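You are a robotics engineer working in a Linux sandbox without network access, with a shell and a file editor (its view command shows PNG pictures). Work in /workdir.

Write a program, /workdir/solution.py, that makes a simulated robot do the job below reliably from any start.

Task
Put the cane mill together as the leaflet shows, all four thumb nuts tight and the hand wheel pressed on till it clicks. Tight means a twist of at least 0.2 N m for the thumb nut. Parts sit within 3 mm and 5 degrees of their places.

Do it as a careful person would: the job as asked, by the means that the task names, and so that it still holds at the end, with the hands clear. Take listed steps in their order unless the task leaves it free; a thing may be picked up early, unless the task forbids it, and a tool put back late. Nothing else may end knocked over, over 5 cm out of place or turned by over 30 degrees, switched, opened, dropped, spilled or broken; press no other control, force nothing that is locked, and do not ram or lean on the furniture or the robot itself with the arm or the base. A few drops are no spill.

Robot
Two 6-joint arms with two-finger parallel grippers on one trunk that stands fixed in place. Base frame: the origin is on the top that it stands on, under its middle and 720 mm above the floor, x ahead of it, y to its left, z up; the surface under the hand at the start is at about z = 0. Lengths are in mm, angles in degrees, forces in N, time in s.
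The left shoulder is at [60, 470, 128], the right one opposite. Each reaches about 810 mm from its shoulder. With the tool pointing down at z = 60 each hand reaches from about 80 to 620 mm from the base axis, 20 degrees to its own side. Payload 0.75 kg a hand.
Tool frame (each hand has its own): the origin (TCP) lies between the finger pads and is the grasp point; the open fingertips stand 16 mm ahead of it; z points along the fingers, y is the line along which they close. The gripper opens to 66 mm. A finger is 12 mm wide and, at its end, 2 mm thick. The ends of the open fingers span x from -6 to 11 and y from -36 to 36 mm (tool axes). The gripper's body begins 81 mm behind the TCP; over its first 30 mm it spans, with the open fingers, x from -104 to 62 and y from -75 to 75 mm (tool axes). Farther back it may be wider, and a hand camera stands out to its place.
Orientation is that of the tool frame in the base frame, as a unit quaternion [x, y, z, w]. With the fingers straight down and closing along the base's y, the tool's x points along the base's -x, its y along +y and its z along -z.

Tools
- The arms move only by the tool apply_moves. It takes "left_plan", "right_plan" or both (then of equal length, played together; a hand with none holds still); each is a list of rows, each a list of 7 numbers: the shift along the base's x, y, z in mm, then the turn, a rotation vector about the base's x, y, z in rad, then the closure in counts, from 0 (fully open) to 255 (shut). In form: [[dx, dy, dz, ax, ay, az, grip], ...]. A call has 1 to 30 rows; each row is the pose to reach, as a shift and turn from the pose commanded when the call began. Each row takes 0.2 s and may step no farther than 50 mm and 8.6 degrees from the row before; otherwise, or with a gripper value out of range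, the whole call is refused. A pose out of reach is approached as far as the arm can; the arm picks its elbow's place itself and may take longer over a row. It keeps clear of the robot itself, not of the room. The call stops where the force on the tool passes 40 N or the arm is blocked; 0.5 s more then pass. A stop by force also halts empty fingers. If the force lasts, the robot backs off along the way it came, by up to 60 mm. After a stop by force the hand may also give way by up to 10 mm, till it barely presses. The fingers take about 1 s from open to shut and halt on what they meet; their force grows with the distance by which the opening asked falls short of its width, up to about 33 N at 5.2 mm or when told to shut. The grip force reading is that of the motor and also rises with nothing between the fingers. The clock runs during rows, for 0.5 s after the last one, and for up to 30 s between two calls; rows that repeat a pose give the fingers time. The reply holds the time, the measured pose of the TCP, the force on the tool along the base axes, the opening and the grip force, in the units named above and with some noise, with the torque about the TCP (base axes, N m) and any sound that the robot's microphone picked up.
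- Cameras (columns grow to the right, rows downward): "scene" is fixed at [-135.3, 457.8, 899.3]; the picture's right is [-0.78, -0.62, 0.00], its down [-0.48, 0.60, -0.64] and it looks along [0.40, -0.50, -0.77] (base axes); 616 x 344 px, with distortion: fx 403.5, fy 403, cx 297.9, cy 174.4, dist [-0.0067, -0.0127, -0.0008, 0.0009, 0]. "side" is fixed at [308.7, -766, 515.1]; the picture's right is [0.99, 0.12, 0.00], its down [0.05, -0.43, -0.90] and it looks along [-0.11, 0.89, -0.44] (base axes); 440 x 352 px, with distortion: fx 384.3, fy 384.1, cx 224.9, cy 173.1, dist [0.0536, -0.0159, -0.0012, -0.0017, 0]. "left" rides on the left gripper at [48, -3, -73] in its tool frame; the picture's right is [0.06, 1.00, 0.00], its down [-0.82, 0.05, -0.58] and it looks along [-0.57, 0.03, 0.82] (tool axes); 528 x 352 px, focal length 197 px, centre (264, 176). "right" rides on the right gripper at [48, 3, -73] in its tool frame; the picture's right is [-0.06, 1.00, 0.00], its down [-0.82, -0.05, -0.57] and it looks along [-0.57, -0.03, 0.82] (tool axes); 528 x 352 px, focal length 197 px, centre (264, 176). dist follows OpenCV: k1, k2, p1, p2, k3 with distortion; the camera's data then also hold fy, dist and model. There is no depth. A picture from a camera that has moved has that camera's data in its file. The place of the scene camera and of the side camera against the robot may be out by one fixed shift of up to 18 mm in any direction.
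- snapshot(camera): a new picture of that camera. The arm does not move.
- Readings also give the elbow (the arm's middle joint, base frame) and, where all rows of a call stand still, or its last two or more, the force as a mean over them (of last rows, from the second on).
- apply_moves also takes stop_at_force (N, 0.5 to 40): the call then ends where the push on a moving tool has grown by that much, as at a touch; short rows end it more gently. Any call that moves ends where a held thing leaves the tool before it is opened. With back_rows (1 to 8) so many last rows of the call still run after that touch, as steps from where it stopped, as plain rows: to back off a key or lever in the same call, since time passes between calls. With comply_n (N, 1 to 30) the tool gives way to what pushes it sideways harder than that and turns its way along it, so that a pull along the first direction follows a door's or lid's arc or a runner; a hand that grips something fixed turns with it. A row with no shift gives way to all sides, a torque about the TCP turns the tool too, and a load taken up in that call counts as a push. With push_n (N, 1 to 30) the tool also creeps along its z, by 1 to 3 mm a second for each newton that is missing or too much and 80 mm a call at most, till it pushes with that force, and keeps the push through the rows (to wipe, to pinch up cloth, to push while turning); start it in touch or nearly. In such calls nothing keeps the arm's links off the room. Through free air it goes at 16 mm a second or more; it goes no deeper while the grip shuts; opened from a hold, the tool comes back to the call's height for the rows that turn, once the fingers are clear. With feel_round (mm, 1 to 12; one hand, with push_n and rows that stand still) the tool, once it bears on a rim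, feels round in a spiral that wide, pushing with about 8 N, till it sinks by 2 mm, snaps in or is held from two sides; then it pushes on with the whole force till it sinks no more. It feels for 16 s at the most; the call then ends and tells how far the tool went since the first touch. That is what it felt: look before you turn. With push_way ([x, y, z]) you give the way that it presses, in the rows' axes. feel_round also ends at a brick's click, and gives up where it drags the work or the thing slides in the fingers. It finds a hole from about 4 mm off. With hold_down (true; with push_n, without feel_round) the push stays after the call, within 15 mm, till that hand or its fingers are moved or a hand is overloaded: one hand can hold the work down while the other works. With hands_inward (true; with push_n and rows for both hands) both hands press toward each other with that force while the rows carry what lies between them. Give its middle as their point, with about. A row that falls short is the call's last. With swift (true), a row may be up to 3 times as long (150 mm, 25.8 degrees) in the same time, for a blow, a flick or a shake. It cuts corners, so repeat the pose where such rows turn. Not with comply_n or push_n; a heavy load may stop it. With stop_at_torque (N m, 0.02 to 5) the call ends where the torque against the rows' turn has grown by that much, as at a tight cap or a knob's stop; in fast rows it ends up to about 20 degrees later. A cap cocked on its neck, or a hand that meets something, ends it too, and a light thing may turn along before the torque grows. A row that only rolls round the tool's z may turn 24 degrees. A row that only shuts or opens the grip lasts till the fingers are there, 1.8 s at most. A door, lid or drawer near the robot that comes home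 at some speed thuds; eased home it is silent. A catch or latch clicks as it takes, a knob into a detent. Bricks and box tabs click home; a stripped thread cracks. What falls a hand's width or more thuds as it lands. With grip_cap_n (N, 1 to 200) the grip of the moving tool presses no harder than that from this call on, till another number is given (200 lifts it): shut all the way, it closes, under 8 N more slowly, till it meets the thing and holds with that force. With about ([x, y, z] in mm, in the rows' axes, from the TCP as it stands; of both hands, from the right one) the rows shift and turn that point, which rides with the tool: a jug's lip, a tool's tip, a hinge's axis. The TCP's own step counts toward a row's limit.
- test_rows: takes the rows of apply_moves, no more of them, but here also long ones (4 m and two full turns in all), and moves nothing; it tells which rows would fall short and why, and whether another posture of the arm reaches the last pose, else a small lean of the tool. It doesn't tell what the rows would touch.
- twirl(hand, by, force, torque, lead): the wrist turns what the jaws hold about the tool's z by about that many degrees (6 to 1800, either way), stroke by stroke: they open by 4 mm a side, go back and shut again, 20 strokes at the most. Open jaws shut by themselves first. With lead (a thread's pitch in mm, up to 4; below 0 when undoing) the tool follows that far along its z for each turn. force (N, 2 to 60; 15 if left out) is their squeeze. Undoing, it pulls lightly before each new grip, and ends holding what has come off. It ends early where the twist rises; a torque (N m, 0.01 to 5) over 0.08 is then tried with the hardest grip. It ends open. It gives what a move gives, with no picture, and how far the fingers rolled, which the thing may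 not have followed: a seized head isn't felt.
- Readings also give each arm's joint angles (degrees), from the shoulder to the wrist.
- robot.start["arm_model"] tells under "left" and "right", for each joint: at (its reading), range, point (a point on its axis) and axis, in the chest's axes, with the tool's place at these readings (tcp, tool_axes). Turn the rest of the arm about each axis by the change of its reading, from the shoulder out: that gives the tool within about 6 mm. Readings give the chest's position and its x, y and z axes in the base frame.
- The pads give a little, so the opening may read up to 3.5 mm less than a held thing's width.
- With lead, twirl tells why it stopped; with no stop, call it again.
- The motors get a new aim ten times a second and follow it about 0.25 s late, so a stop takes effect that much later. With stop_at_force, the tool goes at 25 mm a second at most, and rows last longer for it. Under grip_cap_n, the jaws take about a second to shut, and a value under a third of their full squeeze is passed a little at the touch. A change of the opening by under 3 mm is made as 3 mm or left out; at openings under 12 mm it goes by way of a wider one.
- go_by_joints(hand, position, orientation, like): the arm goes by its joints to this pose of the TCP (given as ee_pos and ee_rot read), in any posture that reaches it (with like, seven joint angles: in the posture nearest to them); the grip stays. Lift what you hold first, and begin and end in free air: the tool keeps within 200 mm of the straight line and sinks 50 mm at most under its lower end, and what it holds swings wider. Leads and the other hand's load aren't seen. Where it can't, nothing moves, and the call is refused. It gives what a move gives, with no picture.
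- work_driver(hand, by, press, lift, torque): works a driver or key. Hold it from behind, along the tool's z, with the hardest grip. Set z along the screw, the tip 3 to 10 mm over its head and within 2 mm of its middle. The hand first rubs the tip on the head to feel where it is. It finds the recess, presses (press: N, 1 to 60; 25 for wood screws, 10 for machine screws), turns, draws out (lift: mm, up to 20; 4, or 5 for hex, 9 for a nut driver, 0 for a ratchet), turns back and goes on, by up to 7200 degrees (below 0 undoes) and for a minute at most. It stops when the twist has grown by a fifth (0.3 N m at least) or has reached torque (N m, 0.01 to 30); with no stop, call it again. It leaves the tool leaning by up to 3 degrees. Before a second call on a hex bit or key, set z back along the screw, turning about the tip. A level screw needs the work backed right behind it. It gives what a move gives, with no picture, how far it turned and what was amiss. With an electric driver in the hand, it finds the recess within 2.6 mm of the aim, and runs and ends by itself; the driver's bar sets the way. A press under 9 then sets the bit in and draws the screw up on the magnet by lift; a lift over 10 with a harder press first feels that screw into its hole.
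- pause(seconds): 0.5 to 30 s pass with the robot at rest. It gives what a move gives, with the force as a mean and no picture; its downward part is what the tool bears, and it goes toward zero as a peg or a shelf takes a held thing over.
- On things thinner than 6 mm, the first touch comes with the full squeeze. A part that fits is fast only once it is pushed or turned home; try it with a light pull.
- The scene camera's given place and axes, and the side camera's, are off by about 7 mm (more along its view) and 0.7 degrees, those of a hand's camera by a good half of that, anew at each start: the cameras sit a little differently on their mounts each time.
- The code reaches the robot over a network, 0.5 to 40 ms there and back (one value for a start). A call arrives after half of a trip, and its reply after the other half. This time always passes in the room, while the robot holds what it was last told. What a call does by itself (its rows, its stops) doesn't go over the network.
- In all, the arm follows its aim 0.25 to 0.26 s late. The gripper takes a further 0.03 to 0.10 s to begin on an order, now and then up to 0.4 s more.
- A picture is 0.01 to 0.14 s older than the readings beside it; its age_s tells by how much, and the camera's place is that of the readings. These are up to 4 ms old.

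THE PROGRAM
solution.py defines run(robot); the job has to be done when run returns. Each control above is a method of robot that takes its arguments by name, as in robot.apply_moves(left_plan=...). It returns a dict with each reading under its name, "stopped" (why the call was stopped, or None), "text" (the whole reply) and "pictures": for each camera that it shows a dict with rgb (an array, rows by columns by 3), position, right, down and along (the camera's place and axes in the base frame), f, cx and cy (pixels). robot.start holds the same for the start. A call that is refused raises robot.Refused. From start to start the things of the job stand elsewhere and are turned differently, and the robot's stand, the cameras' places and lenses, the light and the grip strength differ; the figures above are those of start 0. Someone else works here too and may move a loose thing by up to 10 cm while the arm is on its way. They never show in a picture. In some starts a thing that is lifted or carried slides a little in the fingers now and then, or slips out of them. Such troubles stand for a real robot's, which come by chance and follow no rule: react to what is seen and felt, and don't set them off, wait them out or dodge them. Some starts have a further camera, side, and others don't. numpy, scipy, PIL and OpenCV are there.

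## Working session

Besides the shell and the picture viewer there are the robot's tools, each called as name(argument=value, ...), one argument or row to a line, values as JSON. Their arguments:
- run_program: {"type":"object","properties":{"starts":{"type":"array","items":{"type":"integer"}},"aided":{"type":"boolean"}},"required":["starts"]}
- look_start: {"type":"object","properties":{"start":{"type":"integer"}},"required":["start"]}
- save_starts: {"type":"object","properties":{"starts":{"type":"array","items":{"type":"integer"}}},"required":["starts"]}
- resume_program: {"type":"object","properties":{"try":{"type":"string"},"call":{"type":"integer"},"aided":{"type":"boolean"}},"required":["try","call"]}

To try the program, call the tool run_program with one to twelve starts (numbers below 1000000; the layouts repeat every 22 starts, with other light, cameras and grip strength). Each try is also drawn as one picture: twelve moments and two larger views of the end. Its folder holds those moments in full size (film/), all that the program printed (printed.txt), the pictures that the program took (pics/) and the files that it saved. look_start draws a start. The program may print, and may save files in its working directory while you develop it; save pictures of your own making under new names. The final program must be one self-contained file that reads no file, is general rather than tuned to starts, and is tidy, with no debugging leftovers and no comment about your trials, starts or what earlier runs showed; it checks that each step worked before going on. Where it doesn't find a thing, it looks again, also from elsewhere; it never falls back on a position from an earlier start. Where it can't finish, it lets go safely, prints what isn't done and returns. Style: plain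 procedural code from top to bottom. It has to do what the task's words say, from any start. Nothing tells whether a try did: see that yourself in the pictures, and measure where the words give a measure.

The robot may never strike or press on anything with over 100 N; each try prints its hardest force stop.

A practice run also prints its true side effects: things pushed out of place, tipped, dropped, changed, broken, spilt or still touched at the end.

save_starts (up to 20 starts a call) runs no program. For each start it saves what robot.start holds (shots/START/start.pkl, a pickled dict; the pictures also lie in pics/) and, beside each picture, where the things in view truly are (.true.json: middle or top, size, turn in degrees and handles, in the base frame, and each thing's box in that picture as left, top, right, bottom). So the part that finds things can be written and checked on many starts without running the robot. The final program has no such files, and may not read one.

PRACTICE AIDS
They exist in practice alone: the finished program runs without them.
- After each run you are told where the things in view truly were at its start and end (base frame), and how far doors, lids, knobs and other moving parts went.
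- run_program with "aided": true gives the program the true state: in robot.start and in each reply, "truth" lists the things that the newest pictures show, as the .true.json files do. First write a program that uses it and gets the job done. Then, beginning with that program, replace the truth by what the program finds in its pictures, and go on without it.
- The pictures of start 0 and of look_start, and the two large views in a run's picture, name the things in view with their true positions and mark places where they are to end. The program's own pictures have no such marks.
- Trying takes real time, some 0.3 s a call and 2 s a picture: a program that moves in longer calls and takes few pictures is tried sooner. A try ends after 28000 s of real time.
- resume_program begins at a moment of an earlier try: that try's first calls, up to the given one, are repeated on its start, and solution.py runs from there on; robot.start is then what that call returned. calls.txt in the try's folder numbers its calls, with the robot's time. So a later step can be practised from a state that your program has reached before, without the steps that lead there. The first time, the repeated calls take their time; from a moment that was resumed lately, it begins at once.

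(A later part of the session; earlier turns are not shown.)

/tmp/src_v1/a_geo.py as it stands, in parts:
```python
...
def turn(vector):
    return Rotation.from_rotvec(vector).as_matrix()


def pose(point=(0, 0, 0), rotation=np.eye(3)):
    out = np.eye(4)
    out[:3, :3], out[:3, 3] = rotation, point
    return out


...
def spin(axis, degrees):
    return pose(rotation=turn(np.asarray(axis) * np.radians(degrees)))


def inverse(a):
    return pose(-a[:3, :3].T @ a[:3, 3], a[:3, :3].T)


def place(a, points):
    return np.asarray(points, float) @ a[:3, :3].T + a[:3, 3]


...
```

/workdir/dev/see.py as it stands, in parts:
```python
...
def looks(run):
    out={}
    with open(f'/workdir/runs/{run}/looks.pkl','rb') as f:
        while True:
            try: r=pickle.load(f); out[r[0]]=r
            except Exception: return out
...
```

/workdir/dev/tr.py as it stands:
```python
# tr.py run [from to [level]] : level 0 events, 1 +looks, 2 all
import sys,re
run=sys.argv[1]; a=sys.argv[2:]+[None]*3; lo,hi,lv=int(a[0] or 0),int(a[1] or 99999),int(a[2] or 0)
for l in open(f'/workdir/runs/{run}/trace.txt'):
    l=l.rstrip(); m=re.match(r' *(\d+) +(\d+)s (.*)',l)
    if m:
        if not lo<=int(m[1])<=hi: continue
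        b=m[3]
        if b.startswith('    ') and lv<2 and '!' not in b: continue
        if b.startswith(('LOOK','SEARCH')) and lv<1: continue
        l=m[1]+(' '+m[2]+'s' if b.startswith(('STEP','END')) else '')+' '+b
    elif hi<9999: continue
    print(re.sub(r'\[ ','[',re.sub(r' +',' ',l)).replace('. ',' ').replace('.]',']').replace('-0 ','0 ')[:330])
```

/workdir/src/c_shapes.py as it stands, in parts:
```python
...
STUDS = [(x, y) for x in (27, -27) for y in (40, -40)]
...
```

View /workdir/runs/032_start1/film.png

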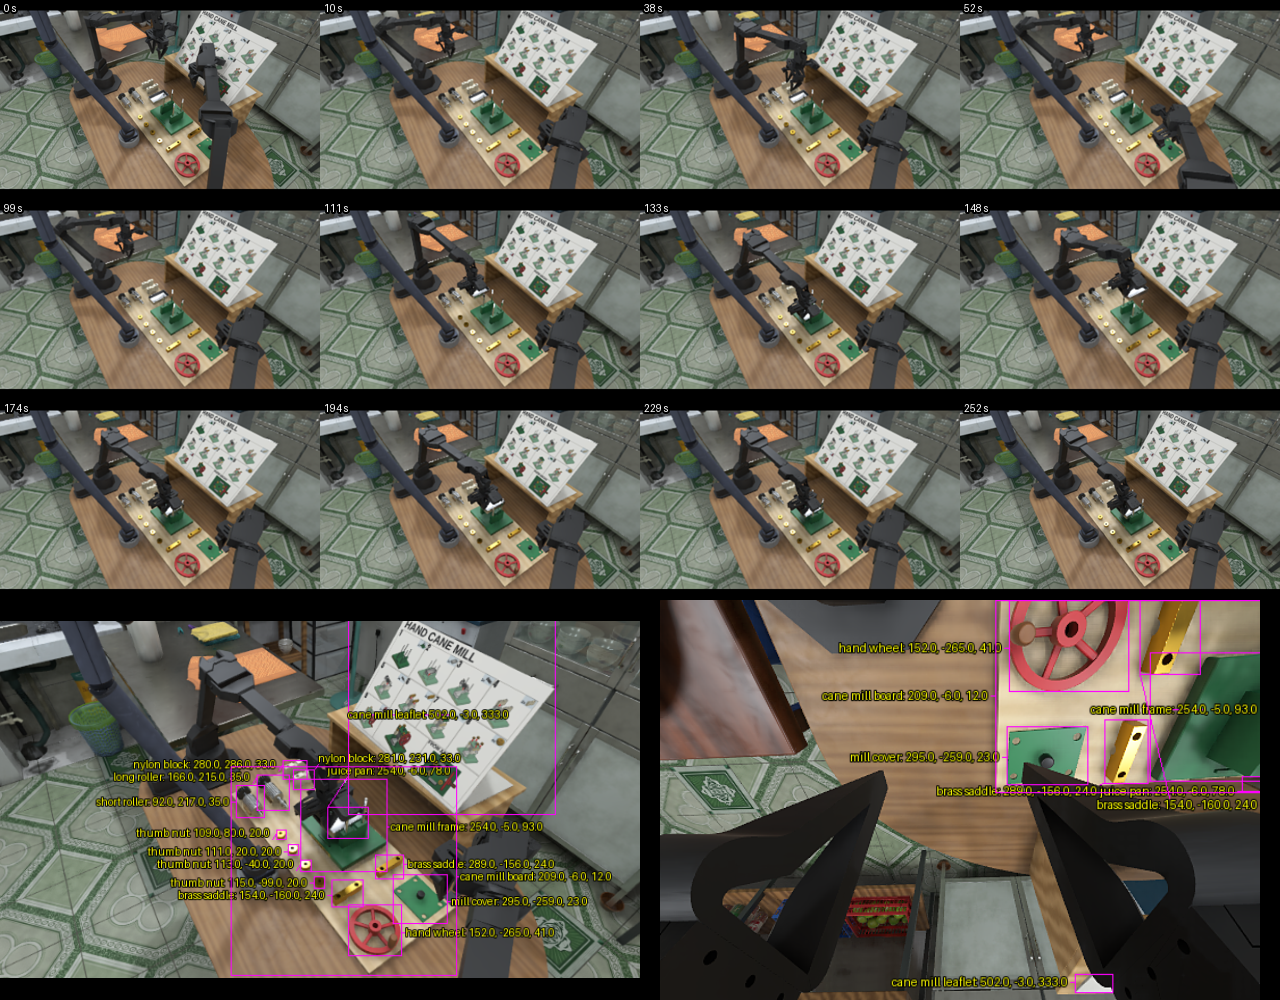

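```bash
cd /workdir/dev; cat > t11.py <<'E'
from see import *
import re
np.set_printoptions(precision=1,suppress=True)
for run in sys.argv[1:]:
    L=looks(run); print(run); last=None
    for l in open(f'/workdir/runs/{run}/trace.txt'):
        m=re.match(r' *(\d+) +\d+s +\S* ?([lr]) \d+ \[(.*?)\] F \[(.*?)\].*pa\[(.*?)\] t\[(.*?)\] y(\S+)',l)
        if 'PICK_UP' in l and ' pan ' in l: print('  ',l.strip()[:140])
        if not m: continue
        n=int(m[1]); F=np.array(m[4].split(),float); p=np.array(m[5].split(),float); t=np.radians(np.array(m[6].split(),float)); yaw=float(m[7])
        if p[2]>100 or abs(p[1])>15: continue
        rec=L[max(k for k in L if k<=n)]; th={k:T for k,T,_ in rec[5]}
        rel=inverse(th['frame'])@th['pan']; flip=180*(rel[0,0]<0)
        P=pose(p,turn([-t[1],t[0],0]))@spin(Z,yaw+flip); tool=P@inverse(th['pan'])@rec[6]
        s=place(inverse(tool),[[x,y,162] for x,y in STUDS]); s=s[np.argsort(abs(s[:,1]))[:2]]; s=s[np.argsort(s[:,0])]
        touch=(F[2]>=8 or '!' in l) and p[2]>22
        if touch and last is not None and abs(last-p[2])<2: continue
        last=p[2] if touch else None
        if touch or p[2]<60 and 'stop_at' in l: print('  ',n,'TOUCH' if touch else '     ',p,F,s[0],s[1])
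E
python3 t11.py 032_start{1,2,3,4,5,6} 028_start{1,2,3,5,6} | cut -c1-150
```

```text
032_start1
   44  156s PICK_UP 16.0s None pan left cost 3.7 grip 0.1 z[  0.1  -5.  -57.1] goal [256.5  -7.6  32.1] slip [-1.2 -0.1 -2.5 -0.1 -0.4 -0.3]
   58       [ 1.1  2.1 51. ] [ 0. -4.  2.] [-47.8  29.7 -85.5] [ 31.9  29.9 -92.4]
   59 TOUCH [-3.6  2.1 25.6] [ 2. -2.  9.] [ -49.4   34.2 -111. ] [  30.4   34.  -117.5]
   88       [-0.1  1.7 50.3] [ 0. -3.  2.] [-49.3  31.3 -87.3] [ 30.2  31.  -95.5]
   89       [-3.3 -0.8 29.2] [-1. -4.  5.] [ -51.1   34.9 -107.7] [  28.4   33.6 -117. ]
   90 TOUCH [-2.6 -0.2 26.2] [-4.  9.  9.] [ -51.    33.3 -110.8] [  28.4   33.8 -119.9]
   115 TOUCH [-0.9  1.2 52.7] [ 0. -3. 12.] [-51.5  31.9 -83.1] [ 27.8  31.3 -93.7]
   133 TOUCH [-1.8  1.5 51.2] [ 2. -7. 10.] [-51.5  32.  -84. ] [ 27.9  31.8 -94.1]
   151 TOUCH [ 0.4  0.6 53.6] [ 1. -5. 12.] [-52.   30.8 -82.1] [ 27.2  30.9 -93.7]
   170 TOUCH [-0.4  1.5 54. ] [ 0. -4. 12.] [-53.2  31.3 -81.3] [ 25.9  30.4 -93.5]
032_start2
   45  165s PICK_UP 18.2s None pan left cost 2.9 grip 0.1 z[ -0.2  -5.  -57.1] goal [258.9  25.4  32. ] slip [-0.4  0.4 -1.4 -0.1  0.1 -0.2]
   58       [-0.9  1.8 50.1] [ 0. -2.  2.] [-48.6  31.8 -84.3] [ 31.   31.5 -92.4]
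   59       [-2.   1.6 25.8] [ 0. -2.  7.] [ -50.9   33.1 -108.4] [  28.6   32.5 -116.6]
   60 TOUCH [-0.7  0.7 25.3] [-4.  9. 12.] [ -50.2   31.1 -108.9] [  29.4   30.9 -117.2]
   61       [ 0.6 -0.4 20.3] [-3.  8. 11.] [ -49.3   29.7 -114. ] [  30.3   29.6 -122.2]
032_start3
   44  155s PICK_UP 14.6s None pan left cost 3.2 grip 0.1 z[  0.4  -5.  -57.1] goal [255.9   9.1  31.9] slip [-0.6  0.3 -2.   0.   0.4 -0. ]
   57       [-0.9  1.2 53.2] [ 1. -2.  3.] [-48.   31.9 -82. ] [ 31.6  31.6 -90. ]
   58 TOUCH [-1.8  1.7 26.1] [ 1. -1.  8.] [ -49.8   32.9 -109.4] [  29.8   32.5 -116.7]
   60       [ 0.5 -1.5 20.5] [-4.  7.  9.] [ -48.4   29.8 -114.7] [  31.2   30.  -122.7]
032_start4
   44  154s PICK_UP 16.2s None pan left cost 4.3 grip 0.1 z[  0.2  -4.9 -57.1] goal [256.3 -29.3  32. ] slip [-0.6 -0.3 -3.4 -0.  -0.9 -0.1]
   56       [-1.8  1.5 50.5] [ 1. -1.  2.] [-47.6  30.9 -85.7] [ 32.   30.9 -93.4]
   57 TOUCH [-4.3  1.6 26. ] [ 0. -2.  8.] [ -48.9   33.3 -110.6] [  30.8   32.6 -117.5]
   59 TOUCH [-0.6 -2.1 22.2] [-4. 10. 12.] [ -47.2   30.8 -114.3] [  32.4   30.9 -122.3]
   60       [-0.7 -2.7 22. ] [-1. -5. 16.] [ -47.1   30.6 -114.3] [  32.5   29.9 -122.4]
   61       [-0.7 -2.6 21.9] [-2. -2. 14.] [ -47.6   30.4 -114.3] [  32.    30.1 -122.6]
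   62       [-0.7 -2.4 21.9] [-2.  0. 15.] [ -47.7   30.3 -114.2] [  31.9   30.2 -122.6]
   63       [-0.7 -2.2 22. ] [-1. -8. 18.] [ -48.3   30.5 -114. ] [  31.2   30.5 -122.6]
   64       [-0.7 -1.8 21.7] [-3. -4. 17.] [ -46.6   29.7 -114.9] [  33.1   29.8 -122.3]
   65 TOUCH [ 0.4  0.9 22.2] [  0. -12.  11.] [ -49.6   29.9 -114.3] [  30.1   29.8 -121.8]
   85       [-1.2  1.  53.1] [ 0. -3.  3.] [-49.1  31.3 -82.2] [ 30.3  30.9 -91.7]
   86 TOUCH [-4.3 -0.6 29.5] [-1. -5. 13.] [ -51.7   34.4 -105.2] [  27.7   33.  -115.4]
   87 TOUCH [-3.7  0.3 25.6] [-4.  9. 14.] [ -51.    32.9 -109.7] [  28.5   32.3 -118.8]
   93       [ 0.2 -1.1 22. ] [ 1. -6.  4.] [ -50.2   29.9 -113.6] [  29.3   29.8 -122.8]
   112       [-0.1  1.3 51.4] [ 1. -2.  2.] [-48.6  29.8 -85.1] [ 30.9  30.2 -93.6]
   113       [-0.4  0.2 26.9] [ 0. -4.  3.] [ -51.4   30.6 -109.1] [  28.    30.5 -118.3]
   114       [-1.1  0.1 22.9] [ 0. -6.  7.] [ -52.5   31.8 -112.9] [  26.9   31.7 -122.5]
   115       [-1.1  0.4 22.3] [-3.  8.  6.] [ -52.3   30.4 -113.5] [  27.2   30.6 -122.8]
   116 TOUCH [-0.7 -0.5 22.5] [-4. 11. 10.] [ -51.    30.4 -113.6] [  28.5   30.4 -122.7]
032_start5
   44  160s PICK_UP 16.0s None pan left cost 3.5 grip 0.1 z[  0.2  -5.2 -57.1] goal [251.9  33.4  31.6] slip [-0.8  0.4 -0.9 -0.   0.1 -0.2]
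   55       [-4.1  1.6 48.2] [ 1. -4.  3.] [-48.8  34.4 -85.9] [ 30.8  33.9 -93.8]
   56 TOUCH [-5.1  1.5 25.6] [ 0. -3. 12.] [ -50.3   35.1 -108.6] [  29.3   34.2 -116.1]
   59       [ 0.5 -0.9 19.9] [ 1. -2.  0.] [ -48.7   29.8 -114.5] [  30.9   29.7 -122.2]
   77       [-0.2  1.6 49.9] [ 0. -2.  3.] [-49.3  30.6 -85.2] [ 30.3  30.2 -93.4]
   78 TOUCH [-3.8  0.8 25.8] [ 0. -1. 11.] [ -51.2   34.9 -109.3] [  28.3   33.5 -117.5]
   84       [ 0.3 -0.7 21.2] [1. 0. 4.] [ -50.1   30.9 -114.1] [  29.5   30.8 -122.4]
   103       [-0.3  0.8 54.1] [ 0. -1.  7.] [-53.   30.8 -79.4] [ 26.   30.4 -91.8]
   104 TOUCH [ 1.4 -2.5 55.2] [ 1. -1.  2.] [-52.3  30.7 -77.8] [ 26.4  30.1 -92.3]
   123       [ 0.2  1.3 52.4] [ 0. -2.  3.] [-49.6  30.1 -83.7] [ 29.9  30.5 -92.6]
   124       [-1.8  0.1 26.6] [ 0. -1.  7.] [ -51.2   32.9 -109.6] [  28.4   32.3 -118.3]
   125 TOUCH [-1.7 -0.1 26.3] [-4.  2. 13.] [ -51.2   32.5 -109.8] [  28.3   32.  -118.6]
   128       [-0.4 -1.2 21.9] [-6. 12. 20.] [ -50.6   29.7 -114. ] [  28.9   29.8 -123. ]
   129 TOUCH [-0.4 -1.6 22.2] [-2.  2. 28.] [ -50.1   31.2 -114.1] [  29.4   30.8 -122.9]
   133       [-0.4 -1.2 22. ] [-5.  3. 35.] [ -51.    30.3 -113.9] [  28.5   30.7 -123.1]
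   134 TOUCH [-0.2 -1.3 22.5] [ 1. -1.  3.] [ -51.3   30.4 -113.2] [  28.1   30.7 -122.7]
   153       [-0.8  0.5 51.5] [ 0. -1.  2.] [-49.7  30.6 -84.2] [ 29.7  30.5 -93.7]
   154       [-4.1 -0.7 26.5] [ 0. -3.  6.] [ -51.8   34.9 -109.2] [  27.6   33.6 -118.8]
   155 TOUCH [-3.1 -1.  26.3] [-4.  9.  8.] [ -51.3   33.6 -109.6] [  28.2   33.3 -119.1]
   161 TOUCH [ 0.5 -2.  23.1] [1. 0. 2.] [ -50.5   31.  -113.1] [  29.    30.6 -122.5]
   180       [-1.1  0.7 53.3] [ 1. -2.  5.] [-51.8  32.4 -81.3] [ 27.4  31.6 -92.8]
   181 TOUCH [-0.4 -1.8 54.1] [-1.  0. -1.] [-51.4  32.4 -79.8] [ 27.5  31.3 -93. ]
032_start6
   44  156s PICK_UP 16.0s None pan left cost 3.1 grip 0.1 z[  0.3  -5.1 -57.1] goal [256.8  11.6  31.6] slip [-0.4  0.3 -0.9  0.1  0.9  0. ]
   57       [-1.5  1.4 51. ] [ 0. -1.  2.] [-48.   31.9 -84.3] [ 31.6  32.  -92.3]
   58       [-1.2  1.9 26.8] [ 1. -3.  7.] [ -51.    32.3 -108.5] [  28.7   32.3 -116.4]
   59 TOUCH [-0.5  0.9 26.2] [-4. 10.  9.] [ -50.4   31.  -108.9] [  29.2   31.2 -117.1]
   60       [ 0.6 -0.4 20.9] [-4.  4.  9.] [ -49.4   29.7 -114.3] [  30.2   29.9 -122.4]
028_start1
   44  143s PICK_UP 22.4s None pan left cost 7.1 grip 0.0 z[  0.    0.  -57.3] goal [257.1  -8.   32.2] slip [ 1.4  0.4 -0.3 -0.  -0.5 -0.1]
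   51 TOUCH [-1.3  2.4 46.1] [-1. -4. 17.] [-28.5 -32.6 -92.4] [ 51.4 -33.1 -88.8]
   54 TOUCH [-1.   1.3 51.7] [ 0.  0. -7.] [-29.6 -32.5 -87. ] [ 50.3 -34.1 -83.4]
   55 TOUCH [-1.2  1.7 55.4] [  1.  -4. -11.] [-29.7 -32.3 -83.1] [ 50.2 -33.7 -79.8]
   68 TOUCH [-0.2  4.2 76. ] [ 0. -1.  2.] [-28.5 -30.8 -63.1] [ 51.3 -30.4 -58.2]
   69 TOUCH [-1.   3.  47.6] [ 1. -1. 17.] [-26.3 -31.3 -91.8] [ 53.5 -31.7 -86. ]
   71 TOUCH [-0.2  2.6 52.4] [ 0.  1. -7.] [-27.1 -31.1 -87.2] [ 52.7 -31.9 -81.5]
   72 TOUCH [-0.4  2.9 57.8] [  1.  -4. -11.] [-27.9 -30.9 -81.5] [ 51.9 -31.7 -76.3]
   81 TOUCH [-2.6  4.3 80. ] [ 0. -1.  2.] [-28.3 -32.7 -59.1] [ 51.5 -32.7 -53.7]
   82 TOUCH [-1.5  3.7 47.5] [-1. -1. 16.] [-26.7 -31.9 -91.6] [ 53.1 -32.4 -86.3]
   84 TOUCH [-1.8  3.5 53. ] [-1.  6. -9.] [-27.6 -31.8 -86. ] [ 52.3 -32.6 -80.9]
   85 TOUCH [-1.5  3.9 59. ] [  0.   1. -10.] [-28.3 -31.6 -79.8] [ 51.6 -31.7 -75.2]
028_start2
   45  150s PICK_UP 20.9s None pan left cost 5.1 grip 0.0 z[  0.   -0.1 -57.3] goal [258.4  25.9  32. ] slip [ 1.1  0.2 -1.8  0.2  0.3  0.1]
   52 TOUCH [-1.5  2.6 90.7] [-2.  3. 14.] [-41.7 -26.  -44.7] [ 38.  -26.3 -51.6]
   54 TOUCH [-0.3  0.3 94.3] [ 0. -2. -4.] [-39.7 -27.  -40.7] [ 39.9 -26.6 -48.2]
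   64 TOUCH [-0.1  0.1 91.4] [ 0. -2. 16.] [-39.4 -28.2 -44.4] [ 40.3 -27.8 -51.4]
   65 TOUCH [ 2.6 -1.6 88.6] [0. 2. 0.] [-39.1 -29.3 -46. ] [ 40.5 -28.5 -54.3]
   66 TOUCH [ 2.7 -2.1 99.2] [-1.  4. -3.] [-37.3 -29.7 -35.6] [ 42.3 -29.3 -43.8]
   76 TOUCH [-0.2  2.8 91.1] [-2.  2. 11.] [-39.8 -28.3 -45.9] [ 40.1 -28.1 -50. ]
   77 TOUCH [ 3.3 -1.2 88. ] [ 1. -2.  1.] [-37.6 -30.2 -47.7] [ 42.2 -28.7 -53.3]
   78 TOUCH [ 3.2 -1.  97. ] [-1.  2. -4.] [-36.9 -30.6 -38.9] [ 42.9 -29.5 -44.3]
   88 TOUCH [-0.8  2.6 92.4] [-3.  1. 16.] [-41.4 -27.9 -43.5] [ 38.3 -28.1 -50.3]
   89 TOUCH [ 2.7 -0.7 88.7] [-1.  4. -1.] [-40.2 -29.3 -45.5] [ 39.3 -28.6 -54.1]
   90 TOUCH [ 2.9 -0.9 95.6] [ 0.  0. -5.] [-39.2 -30.1 -38.8] [ 40.3 -29.2 -47.3]
   101 TOUCH [-0.6  2.2 91.1] [-1. -4. 14.] [-41.4 -27.3 -44.3] [ 38.3 -27.3 -51.4]
   102 TOUCH [ 2.4 -1.2 88.5] [-1.  2. -1.] [-39.7 -28.8 -45.8] [ 39.9 -27.9 -54.2]
   103 TOUCH [ 2.4 -1.  96.3] [ 0.  0. -4.] [-38.9 -29.2 -38.1] [ 40.6 -28.5 -46.4]
   113 TOUCH [-0.5  1.8 90.2] [ 1. -1. 14.] [-38.8 -27.5 -46.6] [ 41.1 -27.8 -50.9]
   114 TOUCH [ 2.3 -2.  87.6] [2. 0. 2.] [-37.  -29.1 -48. ] [ 42.8 -28.1 -53.8]
028_start3
   44  144s PICK_UP 20.8s None pan left cost 6.8 grip 0.0 z[  0.1  -0.1 -57.3] goal [255.9   9.1  31.9] slip [ 0.4  0.5 -0.6  0.  -1.1  0.1]
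   51 TOUCH [-1.8  3.2 45.9] [-1. -1. 15.] [-27.6 -31.3 -92.1] [ 52.2 -31.5 -87.4]
   54 TOUCH [-0.5  2.8 50.8] [ 0.  1. -8.] [-27.8 -31.1 -87.6] [ 52.1 -32.3 -82.8]
   55 TOUCH [-0.7  2.9 57.7] [ 1. -2. -9.] [-29.2 -30.5 -80.2] [ 50.7 -31.6 -76.2]
   56 TOUCH [  0.2   0.2 100. ] [ 0. -1. -4.] [-31.5 -29.6 -39.6] [ 48.2 -31.5 -32.9]
   69 TOUCH [-1.7  4.3 77.2] [ 0. -1.  2.] [-27.5 -31.5 -62.1] [ 52.3 -32.2 -56.2]
   70 TOUCH [-1.5  3.3 47.5] [ 1. -2. 17.] [-26.3 -31.9 -92. ] [ 53.4 -32.5 -86.1]
   72 TOUCH [-0.6  2.8 52.6] [ 0.  0. -7.] [-26.9 -31.8 -87.2] [ 52.8 -33.2 -81.3]
   73 TOUCH [-0.7  3.1 57.5] [  1.  -4. -11.] [-27.6 -31.1 -81.9] [ 52.2 -32.4 -76.5]
028_start5
   44  149s PICK_UP 20.0s None pan left cost 4.3 grip 0.0 z[  0.1  -0.1 -57.3] goal [254.   32.2  32.1] slip [ 0.1  0.4 -1.3  0.   0.5 -0.3]
   53 TOUCH [-4.1  0.6 34.9] [-2.  0. 17.] [ -38.7  -26.2 -103.8] [  41.3  -26.5 -104.8]
   55 TOUCH [-2.8 -0.1 32.3] [-9.  8. 36.] [ -37.4  -27.1 -106.5] [  42.6  -27.3 -107.1]
   57 TOUCH [-2.8  0.  35.8] [ -4.   7. -10.] [ -37.2  -27.3 -103.1] [  42.8  -27.2 -103.5]
   58 TOUCH [-3.   0.7 40.5] [  0.   1. -14.] [-37.2 -27.7 -98.8] [ 42.8 -27.7 -98.7]
   59 TOUCH [ 0.2 -2.1 86.4] [-1.  2. -4.] [-35.8 -29.8 -51.9] [ 44.2 -29.1 -53. ]
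   68 TOUCH [ 1.9  3.4 77.5] [ 2. -1.  3.] [-72.  -32.6 -29.9] [ -3.2 -31.9 -70.6]
   69 TOUCH [ 4.1 -4.9 72.7] [ 2. -1.  2.] [-70.7 -33.2 -33. ] [ -4.5 -32.3 -77.9]
   70 TOUCH [ 3.5 -4.4 77.9] [-1. -1. -5.] [-67.8 -32.6 -28.9] [ -1.4 -32.1 -73.5]
   71 TOUCH [ 4.9 -5.2 90.3] [ 0.  0. -5.] [-60.5 -34.3 -18.6] [  5.7 -33.  -63.5]
   80 TOUCH [ 1.9  4.3 78.1] [ 1. -1.  5.] [-77.2 -32.4 -18.5] [-15.4 -31.4 -69.2]
   82 TOUCH [ 1.7 -0.3 82.9] [ 1.  0. -6.] [-72.1 -32.2 -14.1] [-12.7 -31.4 -67.6]
   83 TOUCH [ 2.8 -0.2 95.4] [ 0.  0. -5.] [-63.9 -33.5  -4.7] [ -4.3 -32.3 -58.1]
   91 TOUCH [ 2.6  3.3 78.4] [1. 0. 4.] [-77.8 -33.5 -16.3] [-18.4 -32.3 -69.8]
   92 TOUCH [ 6.8  2.4 45.3] [ 5. -2.  8.] [-100.2  -37.5  -39.7] [-41.6 -35.9 -94.1]
   93 TOUCH [ 8.5  1.7 41.8] [ 2. 11. 24.] [-102.2  -37.1  -41.7] [-44.1 -36.3 -96.6]
   95 TOUCH [ 8.7  1.8 47.4] [ 1.  1. -5.] [-98.4 -38.4 -38. ] [-40.1 -37.5 -92.8]
   96 TOUCH [ 8.6  0.6 61.6] [-1.  0. -6.] [-88.2 -37.3 -27. ] [-30.7 -36.8 -82.6]
   97 TOUCH [ 7.2 -0.8 87.6] [ 0. -1. -7.] [-68.9 -36.   -9.7] [-11.1 -35.8 -65. ]
   115 TOUCH [ 1.2  2.9 77.3] [ 2. -1.  5.] [-78.3 -32.  -15.1] [-19.9 -31.5 -69.8]
   116 TOUCH [ 6.   1.3 46.1] [ 4.  0. 10.] [-99.1 -35.3 -37. ] [-41.5 -33.9 -92.5]
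   117 TOUCH [ 9.   0.7 42.4] [ 2. 10. 24.] [-102.2  -37.7  -38.1] [-45.5 -36.2 -94.6]
028_start6
   44  154s PICK_UP 21.9s None pan left cost 6.1 grip 0.0 z[  0.1  -0.1 -57.3] goal [257.   11.8  31.7] slip [ 1.9  0.6 -2.8  0.   1.3 -0.2]
   53 TOUCH [-1.3  0.8 36.9] [-3.  4. 18.] [ -42.5  -31.5 -101.5] [  37.2  -31.5 -108.2]
   57 TOUCH [-1.3  2.7 42.6] [  0.   2. -14.] [-42.2 -30.3 -94.8] [  37.4  -30.6 -103. ]
   58 TOUCH [-2.8  2.6 68.4] [  1.   0. -22.] [-41.  -31.2 -68.2] [ 38.4 -31.6 -77.7]
   67 TOUCH [-1.3  3.3 78.6] [ 0. -1.  3.] [-38.1 -31.2 -59.8] [ 41.4 -31.6 -68.4]
   68 TOUCH [-0.7  0.2 40.2] [ 0. -6.  3.] [-44.1 -30.8 -98.2] [  35.5  -31.1 -106. ]
   70 TOUCH [-0.5 -0.2 37. ] [-4. 13. 26.] [ -44.4  -31.1 -101.7] [  35.3  -30.9 -109. ]
   73 TOUCH [-1.1  1.3 46.3] [  0.  -2. -15.] [-44.  -30.9 -91.5] [  35.5  -31.  -100.3]
   74 TOUCH [-2.   1.2 68.5] [  0.  -1. -21.] [-42.6 -31.  -68.6] [ 36.8 -31.5 -78.5]
   82 TOUCH [-1.2  3.4 77.1] [ 2. -2.  3.] [-37.5 -30.6 -62.1] [ 42.2 -31.5 -69.8]
   83 TOUCH [-3.2 -0.2 45.2] [ 2. -6. 12.] [-43.5 -33.3 -94. ] [  36.1  -34.2 -101.2]
   84 TOUCH [-2.6 -1.  42.6] [-2.  2. 26.] [-42.6 -32.8 -97.4] [  37.2  -33.5 -103.2]
   87 TOUCH [-3.2 -0.3 48.9] [  1.  -6. -15.] [-43.8 -32.  -89.8] [ 35.8 -32.3 -97.2]
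   88 TOUCH [-2.9 -0.8 91.2] [ 1. -1. -5.] [-39.9 -33.2 -48.4] [ 39.9 -33.4 -55.2]
   97 TOUCH [-2.6  2.7 80.9] [ 1. -3.  2.] [-40.1 -31.2 -57.3] [ 39.1 -33.2 -68. ]
   98 TOUCH [-2.1 -0.9 45.8] [ 1. -8. 14.] [-47.8 -30.9 -92. ] [  31.6  -32.6 -102.2]
   100 TOUCH [-0.9 -2.8 35.3] [-6. 14. 29.] [ -50.8  -29.7 -102.3] [  28.6  -31.3 -112.3]
   103 TOUCH [ 2.   0.6 43. ] [  0.   7. -20.] [-48.3 -26.1 -93.9] [  30.9  -27.1 -105.2]
   104 TOUCH [-3.5 -3.  64.5] [  2.  -3. -26.] [-50.1 -30.5 -71. ] [ 28.9 -31.9 -83.6]
   112 TOUCH [-1.3  1.8 81.4] [ 0. -5.  4.] [-38.8 -31.5 -62.4] [ 40.9 -31.6 -69.6]
   113 TOUCH [-1.4 -1.6 44.6] [  2. -11.  10.] [-44.8 -31.5 -99.1] [  34.9  -31.9 -105.8]
   115 TOUCH [-0.5 -1.9 40.9] [-5. 10. 31.] [ -44.8  -31.2 -103.1] [  35.   -30.8 -109.3]
   118 TOUCH [-1.  -1.3 51.1] [  1.   0. -12.] [-45.6 -31.2 -91.8] [ 34.  -31.  -99.6]
   119 TOUCH [-0.2 -5.  96.4] [-2.  1. -4.] [-42.6 -30.2 -48.1] [ 37.2 -30.7 -53.3]
   129 TOUCH [-2.2  2.  78.6] [ 0. -3.  3.] [-41.2 -32.5 -63.3] [ 38.3 -32.8 -72.6]
   130 TOUCH [-1.8 -1.1 48.5] [ 1. -8. 16.] [-46.  -32.4 -93.7] [  33.6  -32.8 -101.8]
   132 TOUCH [-0.9 -2.5 44.8] [0. 1. 3.] [-47.  -32.2 -97.8] [  32.7  -32.1 -105.2]
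```

```bash
cd /workdir/dev; python3 dev/tr.py 2>/dev/null; python3 tr.py 032_start3 50 80 2 | cut -c1-170; python3 see.py 032_start3 12p,14p,27p,29p,50p,66 2 1.3
```

```text
50 l 3 [-1.4 -0.3 -30 ] F [4 -10 1] w 2.1 stop_at=16 pa[-0.6 1.1 140.2] t[-0.1 0 ] y-0.1
51 l 3 [3.9 0.4 -42.9] F [0 -1 2] w 2.1 stop_at=16 pa[-1.3 3.3 109.7] t[-0.1 0 ] y-0.2
52 l 2 [0.4 0.7 -27.7] F [0 -2 2] w 2.1 stop_at=16 pa[-1.8 4.3 81.8] t[0.1 -0.9] y-0.4
53 LOOK l fr+68 bo+80 nu+79 nu+79 pa+71* pa[-1.3 5 83.2] t[0.1 -0.8] y-0.4
54 l 1 [2.1 -5.9 -0.6] F [-2 4 -1] w 2.1 pa[-0.7 1.8 79.7] t[0.1 -0.1] y-0.2
55 l 1 [-0.4 -2.3 2.6] F [-3 10 -3] w 2.1 pa[-0.3 0.9 79.3] t[0.2 -0.3] y0.1
56 l 1 [-1.9 -1.4 15.5] F [2 1 -4] w 2.1 pa[0.8 -0.1 83.6] t[-0.1 -0.2] y0.2
57 l 3 [-2.7 4 -47.7] F [1 -2 3] w 2.1 stop_at=16 pa[-0.9 1.2 53.2] t[0 0.3] y-0.1
58 l 3 [0 2 -31.9] F [1 -1 8] w 2.1 stop_at=16 pa[-1.8 1.7 26.1] t[0 -0.3] y-0.2
59 l 1 [4.8 1.2 -6.7] F [-1 0 17] w 2.1 stop_at=16 pa[-1.6 1.5 25.8] t[-0.1 0 ] y-0.0
60 l 1 [3.5 -6.7 0.7] F [-4 7 9] w 2.1 stop_at=16 pa[0.5 -1.5 20.5] t[0.2 0.3] y0.2
61 LOOK l fr+69 nu+74 nu+74 pa+76* pa[0 -1.8 19.6] t[0.3 0 ] y-0.4
62 l 1 [-5.2 3.2 7.2] F [3 -9 5] w 2.1 pa[0.5 -2.1 20.6] t[-0.2 0.8] y-0.0
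63 l 1 [0.4 -1.5 -8.1] F [-2 8 9] w 2.1 pa[0.3 -0.9 20.2] t[-0.2 0.2] y-0.1
64 l 1 [1.4 1.9 3.1] F [0 1 4] w 13.8 pa[4.8 0 20.1] t[-0.5 0.2] y0.3
65 l 1 [1.9 -2.4 17.7] F [0 0 -3] w 14.1 [201.7 5.4 54.8]
66 l 2 [2.9 0.1 17.7] F [0 0 -4] w 14.1 [200.5 6.5 70.4]
67 l 3 [1.9 -0.7 29.5] F [0 0 -4] w 14.1 [202.1 5.2 99.5]
68 l 3 [0.2 0.4 35.6] F [0 0 -5] w 14.1 [203.7 3.4 134.7]
69 l 4 [-0.8 0.6 42.9] F [0 0 -3] w 14.1 [204.7 0.4 178.6]
70 l 3 [-1 1.4 36.9] F [0 0 -4] w 14.1 [204 0.1 215.1]
71 LOOK l fr+70 bo+80 nu+79 nu+81 nu+82 pa+84
71 LET_GO 5.0s pan True [1.7 0.2 24.8] t[-0.2 0.1] y0.7 frame [255.5 10 12.3]
71 TROUBLE the pan doesn't sit right
72 go_by l 1 [0 0 0] F [1 -2 3] w 14.1 [203.2 -0.1 211.2]
73 l 1 [0 0 0] F [0 -3 3] w 26.1 [203.4 -0.2 209.9]
74 l 1 [1.6 -1.7 2.5] F [-3 10 -5] w 26.1 [203.8 0.7 207.8]
75 l 2 [0.7 1.9 28.6] F [-1 2 -3] w 26.1 [203.5 -1.1 228.9]
76 l 3 [1.6 -2.6 15.8] F [-4 12 -6] w 26.1 [204.8 -3.3 251.8]
77 l 1 [-0.9 -1.3 1.1] F [-2 8 -6] w 21.1 [205.5 -4.2 252.3]
78 l 2 [-8.9 9.6 4.2] F [3 -11 5] w 21.1 [201.2 2.5 251.4]
79 LOOK l fr+71 bo+81 nu+77 nu+82 nu+78 pa+82
80 l 15 [-4.6 -0.8 -181.6] F [1 -1 8] w 21.1 [196.1 8.3 84.2]
```

View /tmp/m.png

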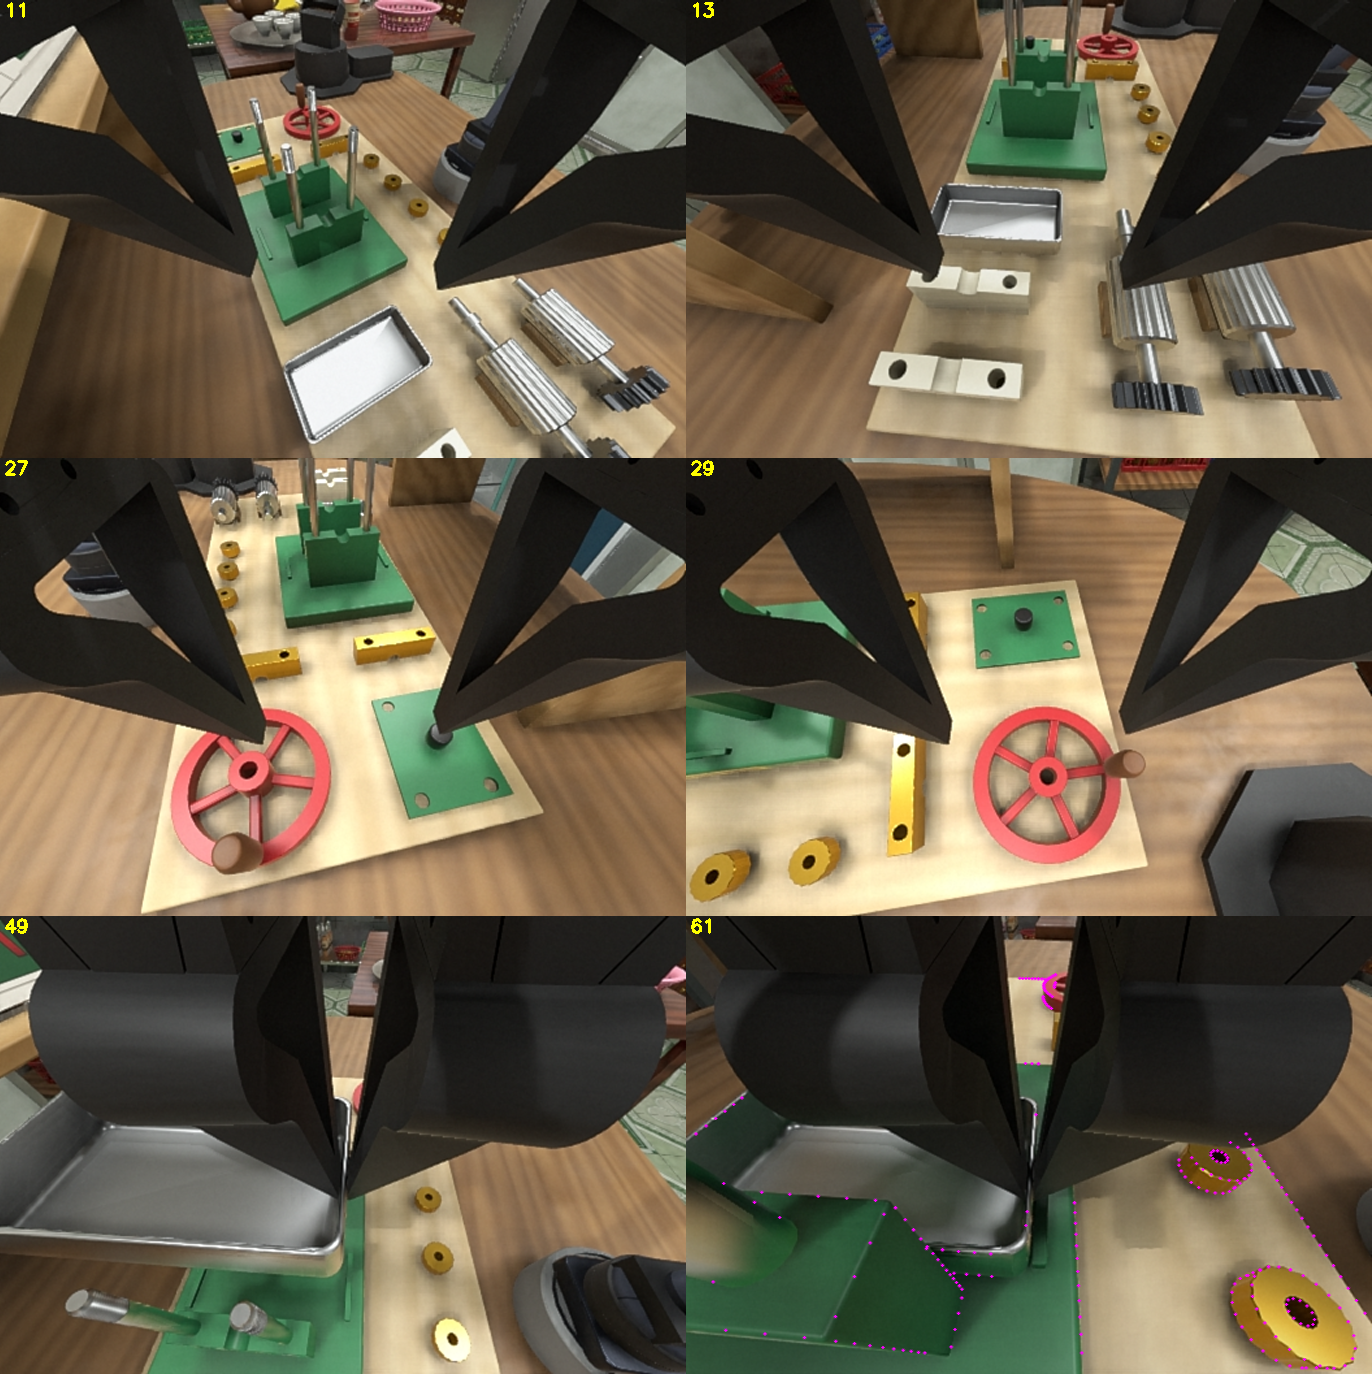

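```bash
cd /workdir/dev; python3 tr.py 032_start6 | cut -c1-200; python3 tr.py 032_start6 250 280 2 | cut -c1-170
```

```text
33 139s STEP fit juice pan
44 PICK_UP 16.0s None pan left cost 3.1 grip 0.1 z[0.3 -5.1 -57.1] goal [256.8 11.6 31.6] slip [-0.4 0.3 -0.9 0.1 0.9 0 ]
69 LET_GO 6.1s pan True [0.1 -0.8 21.6] t[3.2 1.3] y0.5 frame [256.6 12.2 12.3]
69 181s STEP fit short roller
81 PICK_UP 9.1s None short roller left cost 4.7 grip 0.1 z[-8.7 -5.2 -56.4] goal [256.5 12.1 87.3] slip [-1 0 -0.6 0.2 -0.6 -0.3]
103 LET_GO 4.2s short roller True [-0.4 0.6 75 ] ax[-0.3 57.3 0.5] frame [256.7 12.6 12.5]
103 211s STEP fit right block
115 PICK_UP 8.3s None block left cost 3.5 grip 0.5 z[15.9 0.5 -55 ] goal [257.5 -27.6 91.4] slip [-0.4 0 -1.5 0.1 -1.8 0.1]
136 LET_GO 4.7s block True [-0.1 -39.5 75.8] t[-0.7 0 ] y-0.0 frame [256.8 11.7 12.3]
136 244s STEP fit left block
148 PICK_UP 8.1s None block left cost 1.5 grip 0.0 z[-0.1 0.1 -57.3] goal [256.1 51.6 91.3] slip [1 0.1 -1.2 0 0.1 -0.3]
170 LET_GO 6.1s block True [-0.5 40.8 76.1] t[-0.4 0 ] y0.1 frame [256.5 11.9 12.1]
170 281s STEP fit long roller
182 PICK_UP 11.9s None long roller left cost 0.4 grip 0.0 z[-0.1 -0.1 -57.3] goal [256.8 12.1 129.1] slip [-0.3 0.1 -0.2 -0.1 -2 -0.2]
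189 l 3 [-2.7 4.5 -22.6] F [-5 12 -10] w 37.4 stop_at=16 lo[0.3 1.9 179.1] ax[0.2 57.3 0.4] ! stopped in row 2 (left hand): TOUCH
189 TROUBLE stopped in row 2 (left hand): TOUCH
211 LET_GO 4.7s long roller True [-0.7 0.6 117 ] ax[-0.1 57.3 0.2] frame [256.8 12.2 12.3]
211 323s STEP fit left saddle
211 PLAN_STOPOVER 16.7s right cost 11.1 grip 0.4 z[0 0 -57.3] goal [285.1 -147.7 12 ]
223 PICK_UP 16.1s None saddle right cost 11.1 grip 0.4 z[0 0 -57.3] goal [285.1 -147.7 12 ] slip [1.1 0 -2.5 0 -0.1 0.4]
236 LET_GO 2.8s saddle True [24 -160.9 -0.2] t[0 -0] y89.8 frame [257.2 11.6 12.3]
248 PICK_UP 12.0s None saddle right cost 10.2 grip 2.9 z[30.3 0.7 -48.6] goal [256 52.1 139.3] slip [-1.5 -0.2 -0.5 -0.1 -0.4 -0.5]
270 LET_GO 3.5s saddle True [-3.1 39 120 ] t[-0.4 0.2] y0.3 frame [256.7 11.6 12.2]
270 TROUBLE the saddle doesn't sit right
275 ERROR RuntimeError('a pose is out of reach') ['run:1689', 'run:1600', 'assemble:1605', 'carry_out:1671', 'carry_out:1586', 'recover:1676', 'recover:1572', 'retreat:976', 'glide:952', 'follow:922',
275 407s END
250 r 2 [4.3 16 -30.2] F [1 0 0] w 15.5 sa[-5.8 47.2 171 ] t[2.9 1.8] y3.1
251 LOOK r fr+72 bo+83 sa+77* lo+67 bl+77 sa[-6.3 47 171.6] t[3.3 1.6] y3.2
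252 r 2 [4.3 -11.3 -0.9] F [3 15 5] w 15.5 sa[-2.6 42.6 162.3] t[0.5 0.4] y0.9
253 r 1 [6.8 -3.1 11.7] F [-1 0 -5] w 15.5 sa[2.3 38.6 166.3] t[0.3 0.4] y-0.7
254 r 1 [-5.5 0.6 -1.4] F [1 5 -2] w 15.5 sa[2.6 38.8 166.8] t[0 0.3] y-0.5
255 r 1 [-2.2 3 8 ] F [0 0 -5] w 15.5 sa[0 40.5 170 ] t[-0.1 0 ] y0.1
256 LOOK r fr+73 bo+83 sa+77* lo+67 sa[0.3 40.6 169.8] t[-1.4 0 ] y0.0
257 r 1 [5.5 -1.5 -15.1] F [-3 -12 -6] w 15.5 push_n=5 sa[1.2 39.2 168 ] t[-0.5 0.3] y-0.1
258 r 1 [-2.2 -3.5 5.5] F [4 16 1] w 15.5 push_n=5 sa[-0.3 39.2 157.5] t[0.4 0.3] y0.0
259 r 1 [-5 2.5 -0.9] F [5 15 1] w 15.5 push_n=5 sa[-1.5 40 154.9] t[-0.1 0 ] y0.1
260 LOOK r fr+73 bo+82 sa+71* lo+67 sa[-1.6 40 154.9] t[0 -0.2] y0.1
261 r 2 [6.2 -3.6 -22.4] F [3 13 0] w 15.5 stop_at=16 sa[-0.6 39.1 138.3] t[0.1 -0.8] y0.2
262 r 1 [-3.8 4.4 -12.6] F [-2 -5 -2] w 15.5 stop_at=16 sa[-0.8 39.3 135.7] t[0.1 -0.8] y0.0
263 r 1 [0.8 0.9 -6.2] F [-4 -12 -4] w 15.5 stop_at=16 sa[-1.3 39.1 127.5] t[-0.1 0.6] y0.3
264 LOOK r fr+73 bo+83 sa+72* lo+62 bl-59 sa[-1.2 39.2 127.9] t[0.5 0.6] y-0.1
265 r 1 [0.2 -2.1 3.8] F [2 6 1] w 27.5 sa[0.2 39 128.6] t[0 0.8] y-0.2
266 r 1 [0.5 2.7 3.5] F [-3 -11 -3] w 27.5 [273 51.5 174.4]
267 r 1 [-0.1 0.9 9.9] F [-4 -12 -3] w 27.5 [273.3 52 184.4]
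268 r 3 [-0.6 2.9 27.7] F [-3 -13 -4] w 27.5 [273.8 53.9 211.7]
269 r 1 [1.6 -5.3 8.8] F [4 12 3] w 27.5 [274 53.4 211.1]
270 LOOK r fr+72 bo+83 sa+82 lo+67
270 LET_GO 3.5s saddle True [-3.1 39 120 ] t[-0.4 0.2] y0.3 frame [256.7 11.6 12.2]
270 TROUBLE the saddle doesn't sit right
271 go_by r 1 [0 0 0] F [0 1 3] w 27.5 [273.5 53.2 205.1]
272 r 1 [0 0 0] F [-4 -14 -3] w 39.5 [272.4 52.9 200.1]
273 r 1 [0.8 2.6 0.4] F [-4 -13 -4] w 39.5 [272.6 54.9 199.8]
274 r 2 [2.4 0.1 11.3] F [-2 -7 -2] w 39.5 [273.6 56.2 211.7]
275 r 3 [-0.4 0.6 22.1] F [0 2 -3] w 39.5 [272.6 59.2 207.8]
275 ERROR RuntimeError('a pose is out of reach') ['run:1689', 'run:1600', 'assemble:1605', 'carry_out:1671', 'carry_out:1586', 'recover:1676', 'recover:1572', 'retreat:97
275 407s END
```

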